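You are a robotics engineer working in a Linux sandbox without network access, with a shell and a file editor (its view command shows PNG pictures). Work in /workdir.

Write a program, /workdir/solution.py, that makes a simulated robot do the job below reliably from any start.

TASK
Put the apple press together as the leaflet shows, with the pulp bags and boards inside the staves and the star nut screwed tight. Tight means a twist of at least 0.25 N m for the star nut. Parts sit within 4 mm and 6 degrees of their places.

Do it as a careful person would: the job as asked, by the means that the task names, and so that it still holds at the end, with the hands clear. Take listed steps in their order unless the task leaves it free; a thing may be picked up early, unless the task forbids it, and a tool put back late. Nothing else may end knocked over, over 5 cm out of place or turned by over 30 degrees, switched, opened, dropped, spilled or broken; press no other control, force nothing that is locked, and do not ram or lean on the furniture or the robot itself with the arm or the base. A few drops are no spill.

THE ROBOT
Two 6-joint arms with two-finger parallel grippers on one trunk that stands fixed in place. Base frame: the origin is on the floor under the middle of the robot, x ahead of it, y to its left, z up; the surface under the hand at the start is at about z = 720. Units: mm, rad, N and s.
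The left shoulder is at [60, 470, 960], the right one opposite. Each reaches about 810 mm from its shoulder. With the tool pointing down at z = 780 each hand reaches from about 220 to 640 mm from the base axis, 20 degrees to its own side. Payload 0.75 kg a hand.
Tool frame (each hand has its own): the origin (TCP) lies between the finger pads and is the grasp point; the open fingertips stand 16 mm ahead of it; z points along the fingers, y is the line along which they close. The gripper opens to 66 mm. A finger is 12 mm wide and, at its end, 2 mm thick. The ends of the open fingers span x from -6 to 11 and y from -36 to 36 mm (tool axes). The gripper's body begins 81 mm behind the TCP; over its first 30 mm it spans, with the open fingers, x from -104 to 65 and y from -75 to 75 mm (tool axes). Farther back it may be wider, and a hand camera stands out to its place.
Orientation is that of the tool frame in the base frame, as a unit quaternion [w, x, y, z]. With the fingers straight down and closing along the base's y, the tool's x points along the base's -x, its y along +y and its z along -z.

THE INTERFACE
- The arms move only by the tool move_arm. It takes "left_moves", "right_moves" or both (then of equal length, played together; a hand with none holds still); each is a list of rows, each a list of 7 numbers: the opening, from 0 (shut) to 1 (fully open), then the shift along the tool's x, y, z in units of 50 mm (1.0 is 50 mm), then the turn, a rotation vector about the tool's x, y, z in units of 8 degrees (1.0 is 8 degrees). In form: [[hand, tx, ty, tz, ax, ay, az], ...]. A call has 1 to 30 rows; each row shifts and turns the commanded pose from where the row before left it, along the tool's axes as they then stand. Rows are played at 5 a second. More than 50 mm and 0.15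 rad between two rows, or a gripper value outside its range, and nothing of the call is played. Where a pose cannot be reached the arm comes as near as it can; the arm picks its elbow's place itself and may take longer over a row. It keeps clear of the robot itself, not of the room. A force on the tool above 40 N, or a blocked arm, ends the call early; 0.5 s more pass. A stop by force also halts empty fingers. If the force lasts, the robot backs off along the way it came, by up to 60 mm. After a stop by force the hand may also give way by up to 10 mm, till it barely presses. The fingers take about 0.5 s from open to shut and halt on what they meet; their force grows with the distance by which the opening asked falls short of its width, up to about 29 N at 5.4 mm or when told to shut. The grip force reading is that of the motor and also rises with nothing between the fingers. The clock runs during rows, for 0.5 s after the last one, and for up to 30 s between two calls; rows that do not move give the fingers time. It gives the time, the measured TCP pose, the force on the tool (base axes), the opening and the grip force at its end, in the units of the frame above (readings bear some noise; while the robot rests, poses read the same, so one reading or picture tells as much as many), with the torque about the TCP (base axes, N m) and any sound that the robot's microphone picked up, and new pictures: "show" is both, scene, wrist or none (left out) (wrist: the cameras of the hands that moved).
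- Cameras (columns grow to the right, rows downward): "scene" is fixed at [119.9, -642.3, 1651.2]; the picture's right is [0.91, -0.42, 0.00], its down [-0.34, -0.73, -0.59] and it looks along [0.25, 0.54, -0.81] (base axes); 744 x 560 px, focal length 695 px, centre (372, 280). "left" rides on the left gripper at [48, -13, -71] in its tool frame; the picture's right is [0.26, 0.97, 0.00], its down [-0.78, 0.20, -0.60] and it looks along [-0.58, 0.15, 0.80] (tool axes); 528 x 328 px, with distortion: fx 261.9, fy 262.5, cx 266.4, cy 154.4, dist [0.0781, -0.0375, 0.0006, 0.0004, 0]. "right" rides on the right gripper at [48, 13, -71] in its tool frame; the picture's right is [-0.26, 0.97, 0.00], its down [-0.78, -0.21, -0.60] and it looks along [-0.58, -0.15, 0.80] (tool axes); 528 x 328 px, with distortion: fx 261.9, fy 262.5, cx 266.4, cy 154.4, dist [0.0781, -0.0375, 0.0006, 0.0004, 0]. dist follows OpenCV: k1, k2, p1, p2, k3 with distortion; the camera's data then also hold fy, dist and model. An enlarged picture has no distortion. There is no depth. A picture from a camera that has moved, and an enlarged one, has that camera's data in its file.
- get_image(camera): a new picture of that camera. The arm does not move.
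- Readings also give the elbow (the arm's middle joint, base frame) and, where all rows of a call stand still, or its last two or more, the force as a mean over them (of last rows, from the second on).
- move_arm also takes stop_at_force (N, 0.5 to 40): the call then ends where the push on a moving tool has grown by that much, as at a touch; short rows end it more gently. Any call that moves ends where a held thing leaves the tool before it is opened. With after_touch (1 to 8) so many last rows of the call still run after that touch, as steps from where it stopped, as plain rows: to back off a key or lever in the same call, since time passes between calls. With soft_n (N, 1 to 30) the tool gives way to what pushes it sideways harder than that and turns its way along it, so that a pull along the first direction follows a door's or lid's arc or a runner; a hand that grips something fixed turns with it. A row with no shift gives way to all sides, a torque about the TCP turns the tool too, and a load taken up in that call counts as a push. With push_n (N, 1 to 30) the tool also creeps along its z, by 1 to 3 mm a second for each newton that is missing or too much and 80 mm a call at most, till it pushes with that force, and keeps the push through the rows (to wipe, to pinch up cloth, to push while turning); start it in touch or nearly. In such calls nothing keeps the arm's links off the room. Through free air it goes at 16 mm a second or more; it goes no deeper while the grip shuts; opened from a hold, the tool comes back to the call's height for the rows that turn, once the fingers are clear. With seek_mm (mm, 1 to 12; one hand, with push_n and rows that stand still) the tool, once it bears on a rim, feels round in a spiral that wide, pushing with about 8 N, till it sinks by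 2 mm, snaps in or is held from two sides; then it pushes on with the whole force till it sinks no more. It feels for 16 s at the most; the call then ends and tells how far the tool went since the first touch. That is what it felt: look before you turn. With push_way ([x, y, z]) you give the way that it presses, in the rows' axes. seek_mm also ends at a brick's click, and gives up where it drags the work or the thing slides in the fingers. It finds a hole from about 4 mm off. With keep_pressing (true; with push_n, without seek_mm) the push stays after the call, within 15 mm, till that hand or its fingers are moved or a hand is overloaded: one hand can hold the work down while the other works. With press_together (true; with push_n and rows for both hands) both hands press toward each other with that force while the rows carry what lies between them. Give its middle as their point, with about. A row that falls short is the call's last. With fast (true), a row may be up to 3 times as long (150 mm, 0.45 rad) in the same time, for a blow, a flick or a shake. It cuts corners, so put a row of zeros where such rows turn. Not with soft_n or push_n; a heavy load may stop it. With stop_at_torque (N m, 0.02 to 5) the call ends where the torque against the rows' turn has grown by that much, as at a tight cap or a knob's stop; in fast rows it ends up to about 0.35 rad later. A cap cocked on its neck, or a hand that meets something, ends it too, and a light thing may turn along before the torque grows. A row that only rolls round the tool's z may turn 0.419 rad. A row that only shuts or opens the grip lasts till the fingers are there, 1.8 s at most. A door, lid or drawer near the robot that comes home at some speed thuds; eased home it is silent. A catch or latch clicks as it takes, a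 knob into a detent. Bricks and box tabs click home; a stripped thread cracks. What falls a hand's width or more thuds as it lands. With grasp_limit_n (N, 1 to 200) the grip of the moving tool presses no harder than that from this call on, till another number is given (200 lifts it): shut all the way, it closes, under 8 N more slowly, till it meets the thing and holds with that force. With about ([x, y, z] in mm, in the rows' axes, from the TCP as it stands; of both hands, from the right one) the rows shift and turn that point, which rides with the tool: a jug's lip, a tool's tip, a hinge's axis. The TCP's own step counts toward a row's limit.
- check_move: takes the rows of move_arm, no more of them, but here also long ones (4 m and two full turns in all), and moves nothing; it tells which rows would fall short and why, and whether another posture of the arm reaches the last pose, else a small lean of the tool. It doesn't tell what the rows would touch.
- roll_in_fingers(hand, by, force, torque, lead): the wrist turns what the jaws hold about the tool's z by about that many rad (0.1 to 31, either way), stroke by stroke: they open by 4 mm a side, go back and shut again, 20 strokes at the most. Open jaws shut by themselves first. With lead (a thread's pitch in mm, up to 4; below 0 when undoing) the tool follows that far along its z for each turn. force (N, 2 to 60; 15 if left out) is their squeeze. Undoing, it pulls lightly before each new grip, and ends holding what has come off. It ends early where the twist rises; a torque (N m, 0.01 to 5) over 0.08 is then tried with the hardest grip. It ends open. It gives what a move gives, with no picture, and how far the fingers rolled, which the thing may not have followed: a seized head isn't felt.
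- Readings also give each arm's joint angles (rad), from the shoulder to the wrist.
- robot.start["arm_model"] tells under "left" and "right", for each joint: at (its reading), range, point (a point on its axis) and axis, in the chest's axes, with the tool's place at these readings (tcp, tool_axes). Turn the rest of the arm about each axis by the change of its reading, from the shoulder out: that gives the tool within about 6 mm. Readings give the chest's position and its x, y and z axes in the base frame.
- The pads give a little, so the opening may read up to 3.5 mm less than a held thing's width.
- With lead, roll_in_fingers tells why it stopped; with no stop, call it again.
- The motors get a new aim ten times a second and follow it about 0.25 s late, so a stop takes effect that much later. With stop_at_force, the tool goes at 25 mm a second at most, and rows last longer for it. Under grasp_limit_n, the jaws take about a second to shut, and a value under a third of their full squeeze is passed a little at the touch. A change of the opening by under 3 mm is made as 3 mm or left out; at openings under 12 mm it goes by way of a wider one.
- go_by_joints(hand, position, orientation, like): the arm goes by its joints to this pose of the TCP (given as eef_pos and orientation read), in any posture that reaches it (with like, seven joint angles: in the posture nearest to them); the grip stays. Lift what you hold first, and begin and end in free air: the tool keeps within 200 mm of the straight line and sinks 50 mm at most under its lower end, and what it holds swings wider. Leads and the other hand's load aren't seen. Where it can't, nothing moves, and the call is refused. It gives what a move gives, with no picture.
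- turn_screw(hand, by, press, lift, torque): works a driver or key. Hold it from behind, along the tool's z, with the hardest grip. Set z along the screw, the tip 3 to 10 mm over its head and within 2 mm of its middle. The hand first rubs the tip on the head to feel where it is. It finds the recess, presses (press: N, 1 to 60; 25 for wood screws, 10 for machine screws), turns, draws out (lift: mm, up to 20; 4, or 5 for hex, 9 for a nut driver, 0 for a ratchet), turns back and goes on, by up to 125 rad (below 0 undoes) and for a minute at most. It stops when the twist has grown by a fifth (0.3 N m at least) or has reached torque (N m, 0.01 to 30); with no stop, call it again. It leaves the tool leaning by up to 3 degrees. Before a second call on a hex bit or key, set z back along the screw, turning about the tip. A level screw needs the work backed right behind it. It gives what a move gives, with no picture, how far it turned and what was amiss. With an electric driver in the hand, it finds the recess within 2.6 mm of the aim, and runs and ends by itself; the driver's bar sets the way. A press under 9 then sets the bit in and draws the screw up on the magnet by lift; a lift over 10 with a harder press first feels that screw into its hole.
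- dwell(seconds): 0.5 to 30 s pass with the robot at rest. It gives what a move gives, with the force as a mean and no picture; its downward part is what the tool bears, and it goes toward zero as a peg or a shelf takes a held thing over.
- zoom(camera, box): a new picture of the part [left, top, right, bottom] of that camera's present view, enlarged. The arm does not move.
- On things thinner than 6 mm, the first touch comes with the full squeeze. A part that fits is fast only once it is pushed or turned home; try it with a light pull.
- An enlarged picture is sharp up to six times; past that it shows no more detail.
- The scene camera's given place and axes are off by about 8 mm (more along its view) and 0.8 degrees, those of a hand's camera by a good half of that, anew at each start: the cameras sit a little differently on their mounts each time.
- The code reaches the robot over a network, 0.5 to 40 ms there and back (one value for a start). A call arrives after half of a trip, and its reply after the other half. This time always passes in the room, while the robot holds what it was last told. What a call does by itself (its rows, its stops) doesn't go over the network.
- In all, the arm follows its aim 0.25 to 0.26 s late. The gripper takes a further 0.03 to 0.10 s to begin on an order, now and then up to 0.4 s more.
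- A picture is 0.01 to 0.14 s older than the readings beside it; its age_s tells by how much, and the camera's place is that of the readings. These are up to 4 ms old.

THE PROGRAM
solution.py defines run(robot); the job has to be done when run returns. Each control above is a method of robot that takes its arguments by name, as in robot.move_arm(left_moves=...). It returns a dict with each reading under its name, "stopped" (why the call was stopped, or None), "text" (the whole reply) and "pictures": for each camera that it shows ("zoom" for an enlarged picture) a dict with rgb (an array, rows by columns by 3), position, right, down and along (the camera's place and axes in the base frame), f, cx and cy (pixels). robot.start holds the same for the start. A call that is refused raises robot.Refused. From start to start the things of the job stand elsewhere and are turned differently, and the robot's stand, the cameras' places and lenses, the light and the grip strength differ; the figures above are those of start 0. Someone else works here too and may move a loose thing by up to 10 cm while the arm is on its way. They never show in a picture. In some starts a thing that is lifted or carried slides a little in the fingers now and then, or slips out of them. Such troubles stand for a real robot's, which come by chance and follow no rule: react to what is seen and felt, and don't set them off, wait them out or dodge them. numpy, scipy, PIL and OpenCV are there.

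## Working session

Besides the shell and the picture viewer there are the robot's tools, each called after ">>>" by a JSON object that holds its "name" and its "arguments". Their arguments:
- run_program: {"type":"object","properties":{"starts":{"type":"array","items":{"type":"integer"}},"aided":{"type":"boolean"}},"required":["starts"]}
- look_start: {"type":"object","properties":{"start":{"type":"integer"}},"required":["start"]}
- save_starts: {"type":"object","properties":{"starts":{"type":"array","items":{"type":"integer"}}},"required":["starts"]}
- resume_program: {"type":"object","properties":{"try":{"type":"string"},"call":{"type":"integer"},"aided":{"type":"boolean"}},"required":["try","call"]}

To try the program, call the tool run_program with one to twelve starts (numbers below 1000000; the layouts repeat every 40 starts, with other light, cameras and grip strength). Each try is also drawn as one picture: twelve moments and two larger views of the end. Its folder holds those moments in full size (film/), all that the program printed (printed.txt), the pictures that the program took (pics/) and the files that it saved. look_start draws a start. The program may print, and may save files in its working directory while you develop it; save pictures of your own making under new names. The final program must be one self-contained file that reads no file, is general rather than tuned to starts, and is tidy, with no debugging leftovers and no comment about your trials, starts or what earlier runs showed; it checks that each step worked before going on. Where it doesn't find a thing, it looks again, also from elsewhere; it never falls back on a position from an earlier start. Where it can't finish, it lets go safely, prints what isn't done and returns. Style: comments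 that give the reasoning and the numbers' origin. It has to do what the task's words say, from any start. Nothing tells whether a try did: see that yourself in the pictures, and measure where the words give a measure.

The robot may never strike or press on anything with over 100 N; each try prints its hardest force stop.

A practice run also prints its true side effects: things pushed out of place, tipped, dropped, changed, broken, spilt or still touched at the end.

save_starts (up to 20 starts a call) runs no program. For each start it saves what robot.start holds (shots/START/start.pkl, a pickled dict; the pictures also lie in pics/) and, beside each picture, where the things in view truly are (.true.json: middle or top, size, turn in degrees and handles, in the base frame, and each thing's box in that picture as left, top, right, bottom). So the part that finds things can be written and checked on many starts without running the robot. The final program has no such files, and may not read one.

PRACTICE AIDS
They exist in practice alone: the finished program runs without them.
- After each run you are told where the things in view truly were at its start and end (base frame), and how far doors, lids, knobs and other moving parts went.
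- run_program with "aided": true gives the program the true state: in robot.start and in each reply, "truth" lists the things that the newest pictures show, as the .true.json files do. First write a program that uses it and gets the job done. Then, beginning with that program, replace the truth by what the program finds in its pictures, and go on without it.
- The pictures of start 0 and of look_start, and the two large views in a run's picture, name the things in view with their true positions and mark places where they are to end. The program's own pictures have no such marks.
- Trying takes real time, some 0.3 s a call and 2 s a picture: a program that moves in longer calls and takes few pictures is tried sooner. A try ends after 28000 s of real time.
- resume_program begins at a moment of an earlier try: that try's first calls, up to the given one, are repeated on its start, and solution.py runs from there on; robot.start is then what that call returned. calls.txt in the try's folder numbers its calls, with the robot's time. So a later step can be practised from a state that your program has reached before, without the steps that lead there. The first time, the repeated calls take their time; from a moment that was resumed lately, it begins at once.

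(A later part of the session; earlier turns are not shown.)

```bash
cd /workdir && cat src/p70_grasps.py src/p74_plans.py
```

```text
# ------------------------------------------------------------------ grasps

PAD = np.array([3.0, 0.0, 10.0])    # the middle of the finger pads, in the tool's axes
BACK = 42.0                         # mm that the open hand comes in and draws off along its fingers


class Grasps:
    """The ways to pinch a kind of thing, and the turns after which the thing is the same as before.

    Each of `lines` is (point between the pads, closing direction, width, cost).  The hand comes from above,
    leaning about the closing direction by each of `tilts` (degrees), and either way round.  The thing is the same
    after each turn by `period` degrees and, if it is `reversible`, upside down.
    """

    def __init__(self, kind, lines, tilts, period, reversible=False):
        self.period = rad(period)
        ends = [np.eye(4)] + [shift(z=2 * kind.mesh.middle[2]) @ turn(Y, math.pi)] * reversible
        self.symmetries = np.array([turn(Z, rad(a)) @ end for end in ends for a in range(0, 360, period)])
        body, rows = Placed([(s, np.eye(4)) for s in kind.solids]), []
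        for point, closing, width, cost in lines:
            for tilt in tilts:
                ahead = rot(closing * rad(tilt)) @ -Z
                for y in (closing, -closing):
                    R = np.c_[np.cross(y, ahead), y, ahead]
                    G = pose(point - R @ PAD, R)
                    if Placed(hand_solids(G, width)[2:]).gap(body, 6) >= 6:
                        rows.append((G, width, cost))
        self.poses, self.widths, self.costs = (np.array(column) for column in zip(*rows))

    def only(self, G, width):
        """The same thing with this one grasp."""
        single = copy.copy(self)
        single.poses, single.widths, single.costs = G[None], np.array([width]), np.zeros(1)
        return single


def half_round_lines(r, flat, z, cost=0.0):
    """From flat to round face.  The spindle stands at the flat's middle, so the finger has to go in beside it."""
    lines = []
    for x in (0, 11, -11, 16, -16, 21, -21):
        top = math.sqrt(r * r - max(abs(x) - 3, 0) ** 2)
        lines.append(((x, (top + flat) / 2, z), Y, top - flat, cost + abs(x) / 20))
    return lines


def slanting_lines(r, flat, z):
    """Along a radius, askew to the flat face.  They hold less well, but the hand can lean in other directions."""
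    lines = []
    for degrees in (12, -12, 22, -22, 32, -32):
        closing, near = rot(Z * rad(degrees)) @ Y, flat / math.cos(rad(degrees)) - 5 * abs(math.tan(rad(degrees)))
        lines.append((closing * (r + near) / 2 + Z * z, closing, r - near, 1.5 + abs(degrees) / 8))
    return lines


TILTS = range(-80, 81, 8)
STAVE_TOP = STAVE_LENGTH - 8
GRASPS = {
    # The lines off the stave's middle are for one that lies: they keep the fingertips off the table.
    STAVE: Grasps(STAVE, [((0, 0, STAVE_TOP), X, 10, 0), ((0, 0, STAVE_TOP), Y, 22, 0.8),
                          ((4, 0, STAVE_TOP), Y, 22, 1.6), ((-4, 0, STAVE_TOP), Y, 22, 1.6)], TILTS, 180, True),
    BAG: Grasps(BAG, half_round_lines(50, 9, 76) + slanting_lines(50, 9, 76), TILTS, 360, True),
    BOARD: Grasps(BOARD, half_round_lines(52, 8, 10.5) + half_round_lines(52, 8, 12.5, 0.7)
                  + slanting_lines(52, 8, 10.5), TILTS, 360, True),
    BLOCK: Grasps(BLOCK, [((0, 0, 21), X, 56, 0)], TILTS, 15, True),
    WASHER: Grasps(WASHER, [((0, 0, 8.5), X, 42, 0)], TILTS, 15),
    NUT: Grasps(NUT, [((0, 0, 22), Y, 49, 0), ((0, 0, 22), X, 56, 0.6)], range(-176, 181, 8), 60),
    HOOP: Grasps(HOOP, [((66, 0, 35), X, 7, 0)], TILTS, 180)}


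def strain(q, tools):
    """What speaks against postures: a leaning hand, and joints near their ends or the arm near its full stretch."""
    tilt = np.arccos(np.clip(-tools[..., 2, 2], -1, 1))
    room = np.minimum(q - Q_LOW, Q_HIGH - q)
    cost = 0.5 * tilt ** 2 + (np.maximum(0, 1 - room / [0.2, 0.2, 0.4, 0.4, 0.3, 0.3]) ** 2).sum(-1)
    return np.where(reachable(q, 0.03) & (tilt < rad(88)), cost, np.inf)


class Berth:
    """A pose at which a thing is taken or left, and what each grasp of each arm would cost there.

    `way` are the shifts (base axes) that lead the held thing from there into free air, `room` is how far each
    open finger stands off the thing, `toll` is what speaks against the berth itself, and the hand has to be able
    to turn the thing there by the angle `stroke`, clockwise.
    """

    def __init__(self, cell, thing, T, way, room, toll=0.0, seat=None, stroke=0.0):
        self.cell, self.thing, self.T, self.room, self.toll, self.seat = cell, thing, T, room, toll, seat
        self.way, self.grasps, self.known, self.stroke = [pose(w) for w in way], GRASPS[thing.kind], {}, stroke
        self.landmark = cell.pan.T

    def survey(self, arm, grasps):
        """Postures and their strain for every symmetry and grasp, heedless of obstacles, and each grasp's least."""
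        if (arm, grasps) not in self.known:
            tools = (self.T @ grasps.symmetries)[:, None] @ grasps.poses
            turned = [self.T @ turn(Z, -a) @ inv(self.T) @ tools for a in np.arange(self.stroke, 0.01, -rad(20))]
            tools = np.array([w @ tools for w in self.way[::-1]] + [tools @ shift(z=-BACK), tools] + turned[::-1]
                             + [t @ shift(z=-BACK) for t in turned[:1]])
            q = arm.joints_for(tools)
            steady = np.abs(np.diff(q, axis=0)).max((0, 3)) < 1.0
            cost = strain(q, tools)
            cost = np.where(steady, (cost[len(self.way) + 1] + cost.max(0)) / 2, np.inf)
            self.known[arm, grasps] = q, cost, cost.min(0)
        return self.known[arm, grasps]

    @cached_property
    def obstacles(self):
        return self.cell.obstacles(None, but=[self.thing])

    def least(self, arm, grasps):
        """For each grasp, what it costs at the very least, as far as that has been worked out."""
        return self.survey(arm, grasps)[2]

    def cost(self, arm, grasps, k):
        """What grasp k costs with the obstacles in mind, and the symmetry to use."""
        if (arm, grasps, k) not in self.known:
            q, strains, least = self.survey(arm, grasps)
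            width, best = grasps.widths[k], (np.inf, 0)
            for s in np.argsort(strains[:, k]):
                if strains[s, k] >= best[0]:
                    break
                fingers, rest = 6.0, 8.0        # clearances that are enough; much less is only a last resort
                for n, posture in list(enumerate(q[:, s, k]))[::-1]:
                    solids = arm.solids(posture, min(width + 2 * self.room * (n >= len(self.way)), FULL_OPENING))
                    fingers = Placed(solids[:2]).gap(self.obstacles, fingers)
                    rest = Placed(solids[2:]).gap(self.obstacles, rest) if fingers > 0 else 0
                    if rest < 5:
                        break
                else:
                    cramped = 1.5 * (1 - fingers / 6) ** 2 + 3 * max(0, 1 - fingers) + (8 - rest)
                    best = min(best, (strains[s, k] + cramped, s))
            self.known[arm, grasps, k], least[k] = best, best[0]
        return self.known[arm, grasps, k]


class Held:
    """Stands in for a berth where the thing is in a hand already, or where any grasp will do."""

    def __init__(self, thing, grasps):
        self.thing, self.grasps, self.T, self.toll = thing, grasps, thing.T, 0.0

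    def least(self, arm, grasps):
        return np.full(len(grasps.poses), 0 if self.thing.holder in (arm, None) else np.inf)

    def cost(self, arm, grasps, k):
        return 0.0, 0


class Transfer:
    """The cheapest way, if it costs less than `bound`, for an arm to bring a thing from a source to a target."""

    def __init__(self, arms, pairs, bound=np.inf):
        self.cost = np.inf
        options = []
        for source, target in pairs:
            for arm in arms:
                tolls = source.grasps.costs + source.toll + target.toll
                least = tolls + source.least(arm, source.grasps) + target.least(arm, source.grasps)
                options += [(least[k], tolls[k], k, arm, source, target) for k in np.flatnonzero(least < bound)]
        for least, toll, k, arm, source, target in sorted(options, key=lambda o: o[0]):
            if least >= self.cost:
                break
            grasps = source.grasps
            there, end = target.cost(arm, grasps, k)
            here, start = source.cost(arm, grasps, k) if there < np.inf else (0, 0)
            if here + there + toll < min(self.cost, bound):
                self.cost, self.width = here + there + toll, grasps.widths[k]
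                self.arm, self.source, self.target = arm, source, target
                self.symmetry, self.grasp = grasps.symmetries[start], grasps.poses[k]
                self.goal = target.T @ grasps.symmetries[end]

    def chosen(self):
        """Turn the thing's axes so that `grasp` is the tool's pose in them, and `goal` theirs at the end."""
        self.source.thing.relabel(self.symmetry)
        return self

    def __bool__(self):
        return bool(self.cost < np.inf)


# ------------------------------------------------------------------- plans

class Seat:
    """A part's place in the press, given in the pan's axes.

    The part begins to enter it `mouth` mm higher up and has to be `within` so many mm of its line by then.
    Each of `ways` is (cost, points in the seat's axes from just over the mouth out into free air), and each
    of `strokes` is (cost, angle by which the part is turned there before it is let go).
    """

    def __init__(self, kind, local, mouth, within, room, ways, strokes=((0, 0),)):
        self.kind, self.local, self.mouth, self.within, self.room = kind, local, mouth, within, room
        self.ways, self.strokes = ways, strokes


def on_spindle(kind, z):
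    mouth = SPINDLE_TOP - z
    return Seat(kind, shift(z=z), mouth, 0.9, 5, [(0, [(0, 0, mouth + 4.5), (0, 0, mouth + 32)]),
                                                  (0.4, [(0, 0, mouth + 4.5), (0, 0, mouth + 16)])])


def beside_spindle(z):
    """Ways for a half-round part: in from outside or, where the arm is too short for that, along its flat face."""
    return [(toll, [(0, 0, z), (0, 1, z + 18), (x, y, z + 21)]) for x, y, toll in ((0, 25, 0), (25, 7, 1), (-25, 7, 1))]


# A stave that came straight down could catch on the board, 4 mm beside it.  So it comes in low: from outside
# or, where the arm is too short for that, from the side on which there is no stave yet.
STAVE_WAYS = [(toll + extra, [(0, 0, 23), (2, 0, high - 2), (x, y, high)])
              for high, extra in ((55, 0), (36, 0.3)) for x, y, toll in ((22, 0, 0), (9, 22, 0.2), (9, -22, 0.2))]
BAG_SEATS = [Seat(BAG, turn(Z, a) @ shift(z=FLOOR), 18.5, 1.3, 3, beside_spindle(24)) for a in (0, math.pi)]
BOARD_SEATS = [Seat(BOARD, turn(Z, a) @ shift(z=115), 0, 1.3, 3, beside_spindle(6)) for a in (0, math.pi)]
STAVE_SEATS = [Seat(STAVE, turn(Z, rad(30 * k)) @ shift(POCKET_RADIUS, 0, FLOOR), 18.5, 0.9, 3, STAVE_WAYS)
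               for k in range(12)]
HOOP_SEAT = Seat(HOOP, shift(z=132), 18, 0.9, 4, [(0, [(0, 0, 22), (0, 0, 68)])])
BLOCK_SEAT, WASHER_SEAT = on_spindle(BLOCK, 131), on_spindle(WASHER, 159.5)
# The nut is first set on the spindle's top.  It is turned by whole sixths, so that the grip is the same each time.
STROKES = [(0, rad(120)), (0.8, rad(60))]
NUT_SEAT = Seat(NUT, shift(z=SPINDLE_TOP - 1), 0, 0.9, 8.5, [(0, [(0, 0, 5.5), (0, 0, 30)])], STROKES)
# The leaflet's steps 2 to 9.  Within a step the order is free.
STEPS = [BAG_SEATS, BOARD_SEATS, STAVE_SEATS[:6], STAVE_SEATS[6:], [HOOP_SEAT], [BLOCK_SEAT], [WASHER_SEAT], [NUT_SEAT]]
DETOUR = 2.0        # what it costs to put a thing down on the way and take it anew


class Planner(Survey):
    """Choosing the order of the parts, and for each the arm, the grasp and any stop on the way."""

    def __init__(self, robot):
        super().__init__(robot)
        self.later = {}         # the seats for the present kind of part that are still to come, and their berths

    def loose(self, kind):
        return [t for t in self.all_of(kind) if t.seat is None]

    def open_seats(self, seats):
        return [seat for seat in seats if all(thing.seat is not seat for thing in self.things)]

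    def source(self, thing):
        """The fingers open well clear of a thing, unless it is in the pan or something else is too close for that."""
        if thing.holder:
            return Held(thing, GRASPS[thing.kind].only(inv(thing.local), thing.holder.width + 1))
        for room in (8.5, 5, 3)[2 * int(np.linalg.norm((thing.middle - self.pan.T[:3, 3])[:2]) < 80):]:
            berth = Berth(self, thing, thing.T, [(0, 0, 20), (0, 0, 45)], room)
            if self.taking(berth) < 2 * DETOUR:
                break
        return berth

    def taking(self, source):
        return Transfer(self.arms, [(source, Held(source.thing, source.grasps))]).cost

    def ration(self, sources):
        """Put a toll on those of some like parts that later seats will need.

        Many a seat is within reach of one arm only, and so is many a part.
        """
        costs = np.array([[min(Transfer(self.arms, [(source, b) for b in berths], 3 * DETOUR).cost, 3 * DETOUR)
                           for berths in self.later.values()] for source in sources])
        without = [np.delete(costs, k, 0) for k in range(len(sources))]
        tolls = [rest[linear_sum_assignment(rest)].sum() for rest in without]
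        for source, toll in zip(sources, tolls):
            source.toll = toll - min(tolls)

    def berths(self, seat, thing):
        T = self.pan.T @ seat.local
        berths = [Berth(self, thing, T, np.array(way) @ T[:3, :3].T, seat.room, toll + extra, seat, stroke)
                  for toll, way in seat.ways for extra, stroke in seat.strokes]
        return [b for b in berths if Placed(thing.solids(b.way[-1] @ T)).gap(b.obstacles, 8) >= 8]

    def order(self, kind):
        """The open seats for a kind, with their berths, in an order in which no part is in the way of a later one.

        It is found backwards: with all of them filled, the part that is easiest to take out goes in last.
        """
        steps = [self.open_seats(step) for step in STEPS if step[0].kind is kind]
        things, order = list(self.things), {}
        parts = {seat: copy.copy(self.probe) for step in steps for seat in step}
        for seat, part in parts.items():
            part.kind, part.local = kind, self.pan.T @ seat.local

        def cost(seat):
            return Transfer(self.arms, [(Held(parts[seat], GRASPS[kind]), berth) for berth in berths[seat]]).cost

        for step in steps[::-1]:
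            for _ in step:
                self.things = things + list(parts.values())
                berths = {seat: self.berths(seat, parts[seat]) for seat in step if seat in parts}
                last = min(berths, key=cost)
                order = {last: berths[last], **order}
                del parts[last]
        self.things = things
        return order

    def stations(self, thing, rests, count):
        """Up to so many berths, drawn at random round the pan, at which a thing can be left in one of these poses."""
        others = Placed([s for t in self.things if t is not thing and not t.holder
                         for s in t.solids()[t.kind in (MAT, TRAY):]] + [(STAND, np.eye(4))])
        for _ in range(30 * count):
            rest = rests[self.random.integers(len(rests))]
            x, y = self.random.normal((self.pan.T[0, 3] - 60, self.pan.T[1, 3] / 2), (100, 190))
            place = shift(x, y) @ turn(Z, self.random.uniform(-math.pi, math.pi))
            level = self.level_under(thing.kind, place, rest)
            gap = Placed(thing.solids(shift(z=level) @ place @ rest)).gap(others, 45) if level else 0
            if gap > 12 and count:
                count -= 1
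                yield Berth(self, thing, shift(z=level) @ place @ rest, [(0, 0, 6), (0, 0, 36)], 6, (45 - gap) / 60)

    def park(self, source, rests):
        """A transfer to any station, in the first of these poses for which there is one."""
        for rest in rests:
            transfer = Transfer(self.arms, [(source, station) for station in self.stations(source.thing, [rest], 80)])
            if transfer:
                return transfer.chosen()
        raise Stuck(f"no way was found to move a {source.thing.kind.name}")

    def plan(self, seat, things, detour=DETOUR, whim=0.0):
        """The first transfer on the cheapest way of one of these things to a seat, directly or by a station.

        Random tolls of up to `whim` keep a choice that has failed from being made over and over.
        """
        sources, targets = [self.source(thing) for thing in things], self.berths(seat, things[0])
        if len(sources) > 1:
            self.ration(sources)
        for source in sources:
            source.toll += self.random.uniform(0, whim, len(source.grasps.costs))
        for target in targets:
            target.toll += self.random.uniform(0, whim)
        best = Transfer(self.arms, [(s, t) for s in sources for t in targets])
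        if best.cost < detour + 0.5:
            return best.chosen()
        total, rests = best.cost, [rest for rest, _ in seat.kind.rests]
        taking = {s: self.taking(s) for s in sources}
        source = min(sources, key=taking.get)
        # A stave is laid on its face or on its edge, whichever suits the next grasp; all else is left upright.
        for n, station in enumerate(self.stations(source.thing, rests if seat.kind is STAVE else rests[:1], 900)):
            if total <= taking[source] + detour or (n >= 200 and total < np.inf):
                break
            first = Transfer(self.arms, [(source, station)], total - detour)
            if first:
                second = Transfer(self.arms, [(station, t) for t in targets], total - detour - first.cost)
                if second:
                    best, total = first, first.cost + second.cost + detour
        # If one stop will not do, the thing is moved anyhow, and upright if it can be: from there it may.
        return best.chosen() if best else self.park(source, rests)
```

```bash
cd /workdir && cat src/p75_hands.py
```

```text
# ---------------------------------------------------------------- handling

PRESS = 16.0        # mm by which a command may lead a thing that is held up; the soft arm then presses with 10 to 20 N


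class Lost(Exception):
    """A thing is not where it was thought to be, on the table or in the hand."""

    def __init__(self, thing):
        super().__init__(f"a {thing.kind.name} is not where it was")
        self.thing = thing


def misfit(thing, T):
    """How far (mm, degrees) a thing is from a pose, or from the nearest that its symmetry makes the same."""
    D = inv(T) @ thing.T
    period = GRASPS[thing.kind].period
    twist = 0 if thing.kind in (BLOCK, WASHER, NUT) else math.degrees(wrap(heading(D), period))
    off = thing.middle - apply(T, thing.kind.mesh.middle)
    off[2] = max(abs(off[2]) - 2.5, 0)      # what it rests on sets its height, which pictures tell to 2.5 mm
    return np.array([np.linalg.norm(off), math.hypot(lean(D), twist)])


def wound(T, nut, angle):
    """The pose T as it is carried along when a nut at the pose `nut` is turned clockwise down its thread."""
    x, y = nut[:2, 3]
    return shift(x, y, -PITCH * angle / (2 * math.pi)) @ turn(Z, -angle) @ shift(-x, -y) @ T


class Hands(Planner):
    """Taking things up and putting them down, under the eyes of all three cameras."""

    def __init__(self, robot):
        super().__init__(robot)
        self.sighted = {}       # each camera's pose when it was last corrected by the pan

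    # Looking.

    def sees(self, camera, thing):
        return self.in_sight(camera.T, camera, samples(thing), self.bodies(but=[thing]) + self.robot_solids())

    def pictures_of(self, thing):
        """New pictures from those cameras that have a thing in sight, each first corrected by the pan if it can be."""
        pictures = []
        for camera in self.cameras:
            if self.sees(camera, thing) > 0.2:
                fresh = camera in self.sighted and apart(camera.T, self.sighted[camera])[0] < 10
                if (thing is not self.pan and not fresh and self.sees(camera, self.pan) > 0.2
                        and self.sight_pan([self.picture(camera, samples(self.pan))])):
                    self.sighted[camera] = camera.T
                pictures.append(self.picture(camera, samples(thing), 14))
        return pictures

    def look(self, thing, doubts, about=None, least=LIKE_ENOUGH - 0.05):
        """Fit a thing anew, allowing that it has moved by each of `doubts` in turn.  Returns whether it was seen.

        A wider doubt wins only by a clearly better fit, as it gives more room to a false one.
        """
        pictures = self.pictures_of(thing)
        if not pictures:
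            return False
        before, best = self.belief.P.copy(), (least - 0.05, None, None)
        for doubt in doubts:
            thing.loosen(doubt, about)
            fit = self.fit(thing, pictures)
            if fit.likeness > best[0] + 0.05:
                best = fit.likeness, fit, self.belief.P
            self.belief.P = before.copy()
            if fit.likeness > 0.5 and fit.surprise < 4.5:
                break
        if best[1]:
            self.belief.P = best[2]
            best[1].accept()
        return bool(best[1])

    def look_in_hand(self, arm):
        """See how a thing sits in the fingers now: it can slide along the pads and turn between them."""
        thing = arm.load
        doubts = [spread((1, 0.2, 1), (0.3, 1.5, 0.3)), spread((4, 0.5, 4), (1.5, 6, 1.5)), spread((8, 1, 8), (4, 18, 4))]
        if arm.dropped:
            raise Lost(thing)
        return self.look(thing, doubts, arm.tool @ shift(*PAD))

    def check_pan(self):
        """The pan stands free, so it may have been shifted with all that is in it."""
        shares = {camera: self.sees(camera, self.pan) for camera in self.cameras}
        # Filled, it shows mostly faint edges: its likeness is then about 0.3, and under 0.1 if it is 3 mm off.
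        if self.look(self.pan, [spread((mm, mm, 0), (0, 0, mm / 2)) for mm in (0.15, 3, 14)], least=0.2):
            self.sighted.update({camera: camera.T for camera in shares if shares[camera] > 0.2})
        elif max(shares.values()) > 0.5:
            raise Lost(self.pan)

    def watch(self, arm, points, postures, thing, anew=False):
        """Have the other hand's camera on these points of a thing, well clear of these postures of this arm.

        A held thing turns most easily about the line along which the fingers close, which shows best along that line.
        """
        other, closing = self.other(arm), arm.tool_at(postures[0])[:3, 1]
        avoid = Placed([s for q in postures for s in arm.with_load(q)])
        screens = arm.solids(postures[0])
        eye = other.camera.T
        if (not anew and np.linalg.norm(eye[:3, 3] - points.mean(0)) < 400 and abs(eye[:3, 2] @ closing) > 0.4
                and Placed(other.solids()).gap(avoid, 40) >= 40
                and self.in_sight(eye, other.camera, points, self.bodies([thing]) + screens + other.solids()) > 0.7):
            return

        def cost(T, _):
            sameness = np.maximum(0, 1 - np.linalg.norm(T[:, :3, 3] - eye[:3, 3], axis=1) / 150)
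            return -2.5 * np.abs(T[:, :3, 2] @ closing) + 5 * anew * sameness

        for share, far in ((0.85, 340), (0.6, 430), (0.35, 600)):
            q = self.viewpoint(other, points, (210, far), (10, 60), cost, share, [thing], avoid, screens)
            way = q is not None and self.route(other, other.q, q)
            if way:
                return other.follow(other.through(way))
        self.go(other, HOME)

    # Taking.

    def approach(self, arm, T):
        """Go to a tool pose, the other arm drawing back if it stands too near."""
        q, other = arm.joints_for(T), self.other(arm)
        if Placed(arm.with_load(q)).gap(Placed(other.solids()), 35) < 35:
            self.go(other, HOME)
        self.go(arm, q)

    def bring(self, arm, T, onward, point, within, tries):
        """Home in on the tool pose T till a point (tool axes) is so near its line towards the pose `onward`.

        Returns how near it came.
        """
        way = unit(onward[:3, 3] - T[:3, 3])
        for k in range(tries + 1):
            miss = apply(arm.tool, point) - apply(T, point)
            aside = np.linalg.norm(np.cross(miss, way))
            if (aside < within * (1 + 0.25 * max(k - 3, 0)) and abs(miss @ way) < 2.5) or k == tries:
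                return aside
            arm.home_in(T, onward)

    def reach(self, transfer):
        """Bring the open fingers round a thing.  Returns False if it is no longer where the plan took it to be."""
        arm, thing = transfer.arm, transfer.source.thing
        opening = min(transfer.width + 2 * transfer.source.room, FULL_OPENING)
        if abs(arm.opening - opening) > 3:
            arm.set_opening(opening)
        arm.anchor()
        self.approach(arm, thing.T @ transfer.grasp @ shift(z=-BACK))
        planned = thing.T
        if not self.look(thing, [spread((1, 1, 0.3), (0.3, 0.3, 1)), spread((6, 6, 1), (1, 1, 8))]):
            raise Lost(thing)
        if (np.array(apart(thing.T, planned)) > (6, 8)).any():
            return False
        tool = thing.T @ transfer.grasp
        # The hand is put in line while its fingertips are still short of the thing, and once more round it.
        for short, within in ((26, 1.5), (0, 2.0)):
            arm.glide(tool @ shift(z=-short), speed=0.35)
            self.bring(arm, tool @ shift(z=-short), tool @ shift(z=10), PAD, within, 3)
        return True

    def take(self, transfer):
        arm, berth, thing = transfer.arm, transfer.source, transfer.source.thing
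        if not self.reach(transfer):
            return False
        if not arm.pinch(transfer.width):
            self.let_go(arm, transfer.width + 2 * berth.room)
            raise Lost(thing)
        self.hold(arm, thing)
        # Pinched askew, it may or may not turn square to the pads.
        askew = math.degrees(math.acos(np.abs(transfer.grasp[:3, 1]).max()))
        thing.loosen(spread(0, (0, 0, 0.6 * askew)), thing.T @ pose(apply(transfer.grasp, PAD)))
        arm.glide(*[w @ arm.tool for w in berth.way], speed=0.35)
        return True

    def hold(self, arm, thing):
        """The pads centre the thing and turn it square to them; along them it may be anywhere near."""
        arm.load, arm.gripped = thing, arm.width
        thing.put(thing.T, spread(0, 0), arm)
        thing.loosen(spread((2, 1.2, 2), (1.5, 3, 2)), arm.tool @ shift(*PAD))

    # Putting down.

    def let_go(self, arm, opening):
        if arm.load:
            arm.load.put(arm.load.T, spread(1, 1))
        arm.load = None
        arm.set_opening(opening)
        arm.glide(arm.tool @ shift(z=-BACK), gain=0)

    def arrive(self, transfer):
        """Bring the held thing to just over the mouth of its berth.  Returns False if the plan no longer holds."""
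        arm, berth, thing = transfer.arm, transfer.target, transfer.arm.load

        def tool(way):
            return way @ transfer.goal @ inv(thing.local)

        def steady():
            """Whether the thing is seen, and sits in the fingers much as the plan took it to."""
            if not self.look_in_hand(arm):
                self.watch(arm, points, postures, thing, anew=True)
                if not self.look_in_hand(arm):
                    raise Lost(thing)
            return (np.array(apart(inv(thing.local), transfer.grasp)) < (4, 4)).all()

        low, high = berth.way[0], berth.way[-1]
        postures = [arm.joints_for(tool(w)) for w in berth.way + [shift(z=60) @ high]]
        postures += self.sweep(arm, tool(np.eye(4)), transfer.goal, berth.stroke)
        points = np.r_[samples(thing, low @ transfer.goal), samples(thing, high @ transfer.goal)]
        self.watch(arm, points, postures, thing)
        self.check_pan()
        if (np.array(apart(self.pan.T, berth.landmark)) > (5, 4)).any():
            return False
        if berth.seat:
            transfer.goal = self.pan.T @ inv(berth.landmark) @ transfer.goal
        self.approach(arm, tool(high))
        if not steady():
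            return False
        arm.glide(*[tool(w) for w in berth.way[::-1]], speed=0.35, gain=0.4)
        within = berth.seat.within if berth.seat else 3
        if steady() and self.bring(arm, tool(low), tool(np.eye(4)), thing.local[:3, 3], within, 6) < within + 1.2:
            return True
        arm.glide(*[w @ inv(low) @ arm.tool for w in berth.way[1:]], speed=0.35, gain=0)
        return False

    def sink(self, arm, goal, height):
        """Push the held thing down, by its command, till it would be so high over the pose `goal` or is held up."""
        while True:
            left = arm.load.T[2, 3] - goal[2, 3] - height
            step = min(left, PRESS - arm.lead)
            if step > 1:
                arm.nudge(*[-Z * s for s in np.linspace(0, step, math.ceil(step / 3) + 1)[1:]])
            if step <= 1 or step == left:
                return arm.load.T[2, 3] - goal[2, 3]

    def enter(self, arm, goal, mouth):
        """Get the held thing through the mouth of its seat.  Returns whether it went in.

        Where it catches, the soft arm presses it on the rim with some 7 N while a small circle finds the opening.
        """
        height = self.sink(arm, goal, max(mouth - 11, 0))
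        for radius in (2.5, 3.5):
            if height > mouth - 5.5:
                arm.nudge(*[radius * (rot(Z * rad(a)) @ X) for a in range(0, 361, 45)], np.zeros(3))
                height = arm.load.T[2, 3] - goal[2, 3]
        return height <= mouth - 5.5

    def sweep(self, arm, T, nut, angle):
        """Postures all through a stroke from the tool pose T, and drawn back from those."""
        return [arm.joints_for(wound(T, nut, a) @ shift(z=z))
                for a in np.arange(0, angle + 0.01, rad(30)) for z in (0, -BACK)]

    def wind(self, arm, T, nut, angle, pace=7, **options):
        """Take the tool from pose T round a nut at that pose, at so many degrees a row."""
        poses = [wound(T, nut, angle * share) for share in eased(abs(angle) / rad(pace))]
        arm.follow(list(arm.joints_for(np.array(poses))), **options)

    def deliver(self, transfer, leeway):
        """Put the held thing down within `leeway` (mm, degrees) of its berth.  Returns False if it is still held."""
        if not self.arrive(transfer):
            return False
        arm, berth, thing, goal = transfer.arm, transfer.target, transfer.arm.load, transfer.goal
        mouth = berth.seat.mouth if berth.seat else 0
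        if not mouth or self.enter(arm, goal, mouth):
            # Pressed hard, the arm would give way sideways and drag the thing along.
            if self.sink(arm, goal, -1.0) > 2.5 and mouth:
                self.sink(arm, goal, -2.0)
            if berth.stroke:
                self.wind(arm, shift(z=-2) @ goal @ inv(thing.local), goal, berth.stroke, gain=0)
            if self.look_in_hand(arm) and (misfit(thing, goal) < leeway).all():
                self.let_go(arm, arm.gripped + 1 + 2 * berth.room)
                return True
        rise = shift(z=goal[2, 3] - thing.T[2, 3])
        arm.glide(*[w @ rise @ arm.tool for w in berth.way], speed=0.3, gain=0)
        return False
```

```bash
cd /workdir && cat src/p90_job.py; cat dev/x_lib.py dev/x_bag.py dev/x_board.py
```

```text
# --------------------------------------------------------------------- job

NUT_DOWN = 171.5        # the washer's top, over the table
TWIST = 0.45            # N m beyond the joints' friction.  The task asks 0.25; at about 1.1 the whole press turns.
FREE_RUN = rad(1200)    # the nut has 4 1/4 turns to go, so after its first stroke it surely runs free this far
CREEP = rad(4)          # a tight nut's twist grows by 0.1 N m a degree, so such a step cannot turn the press


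class Job(Hands):
    """The leaflet's steps, each part checked in its place before the next."""

    def __init__(self, robot):
        super().__init__(robot)
        self.tight, self.turned = False, 0.0
        self.friction = [0.15]      # the torques read on the nut while it ran free

    def held(self):
        return [arm.load for arm in self.arms if arm.load]

    def haunts(self, thing):
        """The hollows under a thing into which it may have dropped: its seats, and the sockets of the staves."""
        places = [self.pan.T @ seat.local for step in STEPS for seat in self.open_seats(step) if seat.kind is thing.kind]
        if thing.kind is STAVE:
            places += [T for T in self.all_of(TRAY)[0].T @ SOCKETS if self.vacant(STAVE, T)]
        aside = [np.linalg.norm((apply(T, thing.kind.mesh.middle) - thing.middle)[:2]) for T in places]
        return [places[k] for k in np.argsort(aside)[:2] if aside[k] < 25]

    def find_again(self, thing):
        """Look for a thing that was moved or has fallen: where it was, then near there, then all over the table."""
        x, y, _ = thing.middle
        arm, thing.seat = thing.holder, None
        places = [thing.T] if thing in self.things and not arm else []
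        self.things = [t for t in self.things if t is not thing]
        if arm:
            thing.put(thing.T, spread(4, 4))
            arm.load = None
            self.let_go(arm, arm.gripped + 8)
        for T in places or self.haunts(thing):
            thing.put(T, spread(4, 4))
            self.things.append(thing)
            if not self.confirm([thing]):
                return
            self.things.remove(thing)
        near = np.clip([x - 140, x + 140, y - 140, y + 140], WORK_AREA[[0, 0, 2, 2]], WORK_AREA[[1, 1, 3, 3]])
        for region in (near, WORK_AREA):
            if not self.hunt([thing], self.cover(region, 3), region):
                return
        raise Stuck(f"a {thing.kind.name} was lost")

    def draw_off(self, arm):
        """Get an arm that was stopped off whatever it has met."""
        if arm.dropped:
            raise Lost(arm.load)
        if arm.load:
            arm.glide(shift(z=25) @ arm.tool, gain=0)
        else:
            self.let_go(arm, arm.width + 8)

    def attempt(self, step, *arguments):
        """Try a step.  If it is cut short, make sure again of where things are and return None."""
        try:
            return step(*arguments)
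        except Stuck as trouble:
            print("Trying another way:", trouble)
            return None
        except (Interrupted, Lost) as trouble:
            troubles = [trouble]
        for _ in range(6):
            try:
                if isinstance(troubles[-1], Lost):
                    self.find_again(troubles[-1].thing)
                else:
                    self.draw_off(troubles[-1].arm)
                troubles.pop()
            except (Interrupted, Lost) as trouble:
                troubles = [t for t in troubles if isinstance(t, Lost)] + [trouble]
            if not troubles:
                return None
        raise Stuck("one mishap led to another")

    def move_once(self, seat, things, detour, whim, leeway):
        """One transfer towards a seat.  Returns the thing if it was put down, else None."""
        transfer = self.plan(seat, self.held() or things, detour, whim)
        thing = transfer.source.thing
        if not (thing.holder or self.take(transfer)):
            return None
        if not self.deliver(transfer, leeway if transfer.target.seat else (10, 2.5)):
            return None
        if not self.look(thing, [spread(0.5, 0.5), spread((4, 4, 1), (2, 2, 5)), spread((8, 8, 2), 10)]):
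            raise Lost(thing)
        return thing

    def settle(self, thing, seat):
        """From now on it goes with the pan.  What it rests on tells its height and level better than a picture."""
        x, y, _ = thing.middle
        middle = thing.kind.mesh.middle
        level = shift(x, y, TABLE + seat.local[2, 3] + middle[2]) @ turn(Z, heading(thing.T)) @ shift(*-middle)
        thing.put(level, spread(0.8, 0.8), self.pan)
        thing.seat = seat

    def fill(self, seat):
        things, stops, failures = self.loose(seat.kind), 0, 0
        for attempt in range(25):
            # The task allows 4 mm and 6 degrees.  Some of that is kept for what the cameras may miss, and a
            # board has to leave room for the staves as well.
            leeway = np.minimum(np.array((2.0, 3.2) if seat.kind is BOARD else (2.8, 4.0)) + attempt / 12, (3.2, 4.8))
            # Each stop makes another less welcome, lest a part be passed to and fro; a hold that keeps failing is given up.
            detour = -DETOUR if self.held() and failures % 6 == 5 else DETOUR * 3 ** min(stops, 3)
            moved = self.attempt(self.move_once, seat, things, detour, min(0.4 * failures, 1.5), leeway)
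            for thing in self.loose(seat.kind):
                if not thing.holder and (misfit(thing, self.pan.T @ seat.local) < leeway + 0.5).all():
                    return self.settle(thing, seat)
            things, stops, failures = ([moved], stops + 1, 0) if moved else (things, stops, failures + 1)
        raise Stuck(f"a {seat.kind.name} would not go into its place")

    # The nut.

    def follow_nut(self, nut):
        """See how far round and down the nut is.  Returns its height over the washer."""
        if not self.look(nut, [spread((0.5, 0.5, 1), (0.3, 0.3, 4)), spread(3, (2, 2, 15))]):
            raise Lost(nut)
        return nut.T[2, 3] - TABLE - NUT_DOWN

    def spin(self, arm, nut, tool, stroke):
        """A quick stroke on a nut that should run free.  If it does not, all further strokes are slow."""
        try:
            self.wind(arm, tool, nut.T, stroke, gain=0, stop_at_torque=TWIST)
            free = arm.torque < TWIST
        except Interrupted:
            free = False
        self.turned += stroke if free else FREE_RUN

    def creep(self, arm, nut, tool, stroke):
        """A stroke of small steps.  It ends, with the nut tight, where the twist has grown and the hand is held back."""
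        for step in range(round(stroke / CREEP)):
            start = wound(tool, nut.T, step * CREEP)
            self.wind(arm, start, nut.T, CREEP, gain=0)
            twist, behind = arm.torque - max(np.median(self.friction), 0.15), heading(arm.tool @ inv(start)) + CREEP
            if twist > TWIST and (behind > rad(1.5) or twist > 1.8 * TWIST):
                self.tight = True
                return
            self.friction.append(arm.torque)

    def screw(self, nut):
        """Stroke by stroke, with the hand leaning as far as its reach demands."""
        berths = [Berth(self, nut, nut.T, [], 8.5, toll, stroke=stroke) for toll, stroke in STROKES]
        grip = Transfer(self.arms, [(berth, Held(nut, berth.grasps)) for berth in berths])
        if not grip:
            raise Stuck("no hand can turn the nut")
        arm, stroke = grip.chosen().arm, grip.source.stroke
        self.watch(arm, samples(nut), self.sweep(arm, nut.T @ grip.grasp, nut.T, stroke), nut)
        if not self.reach(grip):
            return
        start = nut.T
        for _ in range(round(3 * 2 * math.pi / stroke)):
            height, tool = self.follow_nut(nut), nut.T @ grip.grasp
            # A nut that has slipped round is taken anew.
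            if apart(arm.tool, tool)[1] > 8 or apart(nut.T, start)[1] > 15 or not arm.pinch(grip.width):
                break
            quick = self.turned + stroke <= FREE_RUN and height > 1.5
            (self.spin if quick else self.creep)(arm, nut, shift(z=-1) @ tool, stroke)
            turned = wrap(heading(tool @ inv(arm.tool)) - stroke / 2) + stroke / 2
            nut.put(wound(nut.T, nut.T, turned) @ turn(Z, stroke), spread((0.5, 0.5, 1), (0.5, 0.5, 2)), self.pan)
            arm.set_opening(FULL_OPENING)
            if turned < stroke - rad(6) or self.tight:
                break
            end = shift(z=-PITCH * stroke / (2 * math.pi)) @ wound(tool, nut.T, stroke)
            self.wind(arm, end, nut.T, -stroke, gain=0.3)
        self.let_go(arm, FULL_OPENING)

    def tighten(self):
        nut, = self.all_of(NUT)
        for _ in range(10):
            if np.linalg.norm((nut.T - self.pan.T)[:2, 3]) > 8:
                nut.seat, self.turned = None, 0.0
                self.fill(NUT_SEAT)
            nut.seat = NUT_SEAT
            self.attempt(self.screw, nut)
            if self.tight:
                return
        raise Stuck("the nut would not come tight")

    # The whole job.

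    def put_in(self, kind):
        self.later = self.order(kind)
        for seat in list(self.later):
            del self.later[seat]
            self.fill(seat)

    def work(self):
        for arm in self.arms:
            arm.anchor()
        self.survey()
        for kind in dict.fromkeys(step[0].kind for step in STEPS):
            self.put_in(kind)
        self.tighten()

    def undone(self):
        names = [seat.kind.name for step in STEPS for seat in self.open_seats(step)]
        parts = [f"put in {names.count(name)} x {name}" for name in dict.fromkeys(names)]
        return ", ".join(parts + ["screw the nut tight"] * (not self.tight))

    def put_aside(self, thing):
        """Stand or lay a held thing on the table; failing that, set it down on the table just as it is held."""
        rests = [rest for rest, _ in thing.kind.rests]
        for _ in range(6):
            if thing.holder:
                self.attempt(self.deliver, self.park(self.source(thing), rests + [thing.kind.resting(thing.T)]), (30, 30))

    def withdraw(self):
        """Leave with empty hands, clear of the work."""
        for thing in self.held():
            self.put_aside(thing)
        for arm in sorted(self.arms, key=lambda a: np.linalg.norm(a.tool[:3, 3] - shoulder(a.sign))):
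            self.go(arm, HOME)


def run(robot):
    job = Job(robot)
    for step in (job.work, job.withdraw):
        try:
            step()
        except (Stuck, Lost, Interrupted, robot.Refused) as trouble:
            print("Stopped:", trouble)
    print("Not done: " + job.undone() if job.undone() else "The press is put together and its nut is tight.")
def snap(c,tag,th):
    for cam in c.cameras:
        if c.sees(cam,th)>0.1:
            p=c.picture(cam,samples(th),40); cv2.imwrite('dbg/%04d_snap_%s_%s.jpg'%(ROB.n,tag,cam.name),p.rgb[...,::-1])
def state(tag,arm,th):
    r=ROB.get_image(camera='scene'); tr=[t for t in r.get('truth') or [] if th.kind.name in t['name']]
    t=min(tr,key=lambda t:np.linalg.norm(np.array(t['centre'])-th.middle)) if tr else None
    log(tag,'w',float(arm.width),'tool',arm.tool[:3,3],'lead',arm.lead,'F',vec(arm,'wrist_force'),'truth',t and (t['centre'],t['yaw'],t['tilt']))

def tipgrasp(arm,th,p1,p2,ahead):
    "fingertips' inner edges at p1, p2 (thing axes)"
    p1,p2=np.array(p1,float),np.array(p2,float); best=None
    for sy in(1,-1):
        y=sy*unit(p1-p2); z=unit(ahead-y*(y@ahead)); R=np.c_[np.cross(y,z),y,z]; G=pose((p1+p2)/2-R@[3,0,16],R)
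        q=arm.joints_for(th.T@G); gap=Placed(arm.solids(q,60)[2:]).gap(C.obstacles(arm,[th]),20); log('q',q,'gap',gap)
        if reachable(q) and gap>4 and (best is None or abs(q[5])<best[0]): best=abs(q[5]),G
    return best[1],np.linalg.norm(p1-p2)
def relook(c,th): return c.look(th,[spread((1,1,.3),(.3,.3,1)),spread((6,6,1),(1,1,8)),spread((20,20,1),(1,1,15))])
def poke(c,arm,th,points,u,leans,opening):
    "fingertips through points; u = push direction"
    best=None
    for s in (1,-1):
        tools=[]
        for p,l in zip(points,leans):
            z=u*math.sin(rad(l))-Z*math.cos(rad(l)); y=s*np.cross(Z,u); R=np.c_[np.cross(y,z),y,z]; tools.append(pose(p-R@[3,0,16],R))
        q=arm.joints_for(np.array(tools)); gap=min(Placed(arm.solids(x,opening)[2:]).gap(c.obstacles(arm,[th]),30) for x in q); cost=strain(q,np.array(tools)).max(); log('poke',s,cost,gap)
        if gap>5 and cost<99 and (best is None or cost<best[0]): best=cost,tools
    return best[1]
def snaps(c,bag,arm):
    for cam in (c.scene,arm.camera): cv2.imwrite('dbg/%04d_snap_%s.jpg'%(ROB.n,cam.name),c.picture(cam,samples(bag),90).rgb[...,::-1])
def measure(c,bag,T,E,n,arm,a0):
    pics=[c.picture(cam,samples(bag),70) for cam in (c.scene,arm.camera)]
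    for p in pics: cv2.imwrite('dbg/%04d_snap_%s.jpg'%(ROB.n,p.camera.name),p.rgb[...,::-1])
    c.things.remove(bag); best=[]; k=np.cross(Z,n)
    for a in (0,a0-18,a0-10,a0-2):
        for s in (0,-8): best.append(c.weigh(BAG,pose(E)@pose(np.zeros(3),rot(k*rad(a)))@pose(-E+Z*s)@T,spread(4,5),pics))
    c.things.append(bag); v,B=max(best,key=lambda b:b[0])
    log('   like',v,'lean',lean(B),'edge in bag',apply(inv(B),E),'tips in bag',apply(inv(B)@arm.tool,[3,0,16]))
def run(robot):
    global C
    r=begin(robot); C=c=pick(robot,CK); os.makedirs('dbg',exist_ok=True)
    try:
        bag=max(c.loose(BAG),key=lambda t:lean(t.T)); arm=c.arms[1]; mat=c.all_of(MAT)[0]
        c.go(c.arms[0],HOME)
        def flat(v): return unit(v*[1,1,0])
        def floor(p,z): return np.array([p[0],p[1],TABLE+z])
        def report(): log('bag in mat',apply(inv(mat.T),bag.middle),'axis',(inv(mat.T)@bag.T)[:3,2])
        u=flat(bag.T[:3,0]); u*=np.sign(u@(mat.middle-bag.middle+mat.T[:3,1]*(mat.T[:3,1]@(bag.middle-mat.middle))))
        m=floor(bag.middle,8); tools=poke(c,arm,bag,[m-u*62+Z*50,m-u*62,m-u*15,m-u*30,m-u*40+Z*50],u,[0]*5,50)
        arm.set_opening(50); arm.anchor(); c.approach(arm,tools[0]); arm.glide(*tools[1:],speed=.3,gain=0)
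        bag.put(pose(u*35)@bag.T,spread(1,1)); log(c.look(bag,[spread((3,3,.3),(.3,.3,3)),spread((8,8,1),(1,1,8))])); report(); snaps(c,bag,arm)
        n=mat.T[:3,1]; ax=flat(bag.T[:3,2]); ax*=np.sign(ax@n); mid=floor(bag.middle,24); start=mid-ax*56
        E=floor(mid+n*(n@(mat.middle-mid)-135),9)
        B=np.arange(10,102,7); arc=[E+np.interp(b,(10,45,80),(80,78,84))*(Z*math.sin(rad(b))-n*math.cos(rad(b))) for b in B]
        tools=poke(c,arm,bag,[start+Z*45,start]+arc+[arc[-1]+Z*40],n,[30]*2+list(np.interp(B,(14,60),(30,20)))+[20],20)
        arm.set_opening(20); arm.anchor(); c.approach(arm,tools[0]); arm.glide(*tools[1:3],speed=.25,gain=0)
        T=pose(floor(E-n*42.5,20.5))@pose(np.zeros(3),rot(np.cross(ax,n)))@pose(-bag.middle)@bag.T; measure(c,bag,T,E,n,arm,10)
        def lead(): return forward(arm.sign,arm.goal)[:3,3]-forward(arm.sign,arm.reading)[:3,3]
        log('F',vec(arm,'wrist_force'),'lead',lead())
        for k in range(3,len(tools)-1,4):
            arm.follow(list(arm.joints_for(np.array(tools[k:min(k+4,len(tools)-1)]))),gain=0); log('F',vec(arm,'wrist_force'),'lead',lead()); measure(c,bag,T,E,n,arm,B[min(k+1,len(B)-1)])
        arm.glide(tools[-1],speed=.15,gain=0); measure(c,bag,T,E,n,arm,100); log(c.look(mat,[spread((1,1,.3),(.1,.1,.5)),spread((6,6,.3),(.1,.1,2))]),mat.middle)
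    except Exception: log(traceback.format_exc()); print('FAILED',traceback.format_exc().splitlines()[-1])
def fingertip(p,ahead,closing,opening):
    "tool pose that puts the +y finger's inner tip edge at p"
    R=np.stack([np.cross(closing,ahead),closing,ahead],-1); return pose(p-R@[3,opening/2,16],R)
def options(c,arm,th,rolls):
    out=[]; S=shoulder(arm.sign); top=th.T if th.T[2,2]>0 else th.T@GRASPS[BOARD].symmetries[1]
    obst=c.obstacles(arm,[th]); body=Placed(th.solids())
    for p in apply(top,ring(np.r_[half_round(44,16,9),half_round(36,16,5)],16)):
        u=unit((p-S)*[1,1,0])
        for l in (28,36,44,52):
            for az in (0,20,-20):
                v=rot(Z*rad(az))@u; z=v*math.sin(rad(l))-Z*math.cos(rad(l)); side=np.cross(Z,v); up=np.cross(z,side); up*=np.sign(up[2])
                for roll in rolls:
                    y=side*math.cos(rad(roll))+up*math.sin(rad(roll)); w=min(11/y[2],60)
                    for s in (1,-1):
                        T=fingertip(p,z,y,w)@turn(Z,math.pi*(s<0)); tools=np.array([T,shift(z=-6)@T,shift(z=30)@T,pose(-u*80)@T]); q=arm.joints_for(tools)
                        cost=strain(q,tools).max()
                        if cost<99 and np.ptp(q,axis=0).max()<1: out.append((cost,T,w,s,u,l,az,roll,q))
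    for cost,T,w,s,u,l,az,roll,q in sorted(out,key=lambda o:o[0]):
        H=hand_solids(T,w); low=[H[s>0]]
        if Placed(low).gap(body,3)>=3 and min(Placed(arm.solids(x,w)[2:]).gap(obst,8) for x in q[[0,3]])>=6 and Placed(H[:2]).gap(obst,2)>1:
            log('option',cost,w,s,l,az,roll,q[0]); return T,w,u
def snaps(c,th,arm):
    for cam in (c.scene,arm.camera): cv2.imwrite('dbg/%04d_snap_%s.jpg'%(ROB.n,cam.name),c.picture(cam,samples(th),90).rgb[...,::-1])
def run(robot):
    global C
    r=begin(robot); C=c=pick(robot,CK); os.makedirs('dbg',exist_ok=True)
    try:
        arm=c.arms[1]; c.go(c.arms[0],HOME)
        for th,rolls in zip(sorted(c.loose(BOARD),key=lambda t:-t.middle[1]),((25,155),(90,))):
            log('board',th.middle,'taking',c.taking(c.source(th)))
            o=options(c,arm,th,rolls) or options(c,arm,th,(90,55,125))
            if not o: continue
            T,w,u=o; G=inv(th.T)@T
            arm.set_opening(w); arm.anchor(); c.approach(arm,shift(z=30)@T); relook(c,th); T=th.T@G
            arm.glide(shift(z=8)@T,speed=.35); c.bring(arm,shift(z=8)@T,T,PAD,1.2,3)
            def lead(): return forward(arm.sign,arm.goal)[:3,3]-forward(arm.sign,arm.reading)[:3,3]
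            log('F',vec(arm,'wrist_force'),'lead',lead())
            arm.glide(shift(z=-6)@T,speed=.15,gain=0); log('F',vec(arm,'wrist_force'),'lead',lead()); snaps(c,th,arm)
            for d in (25,70):
                arm.glide(pose(-u*d-Z*6)@T,speed=.2,gain=0); log('F',vec(arm,'wrist_force'),'lead',lead()); snaps(c,th,arm)
            arm.glide(shift(z=40)@arm.tool,gain=0); m=th.middle; c.find_again(th); log('moved',th.middle-m,'taking',c.taking(c.source(th)))
    except Exception: log(traceback.format_exc()); print('FAILED',traceback.format_exc().splitlines()[-1])
```

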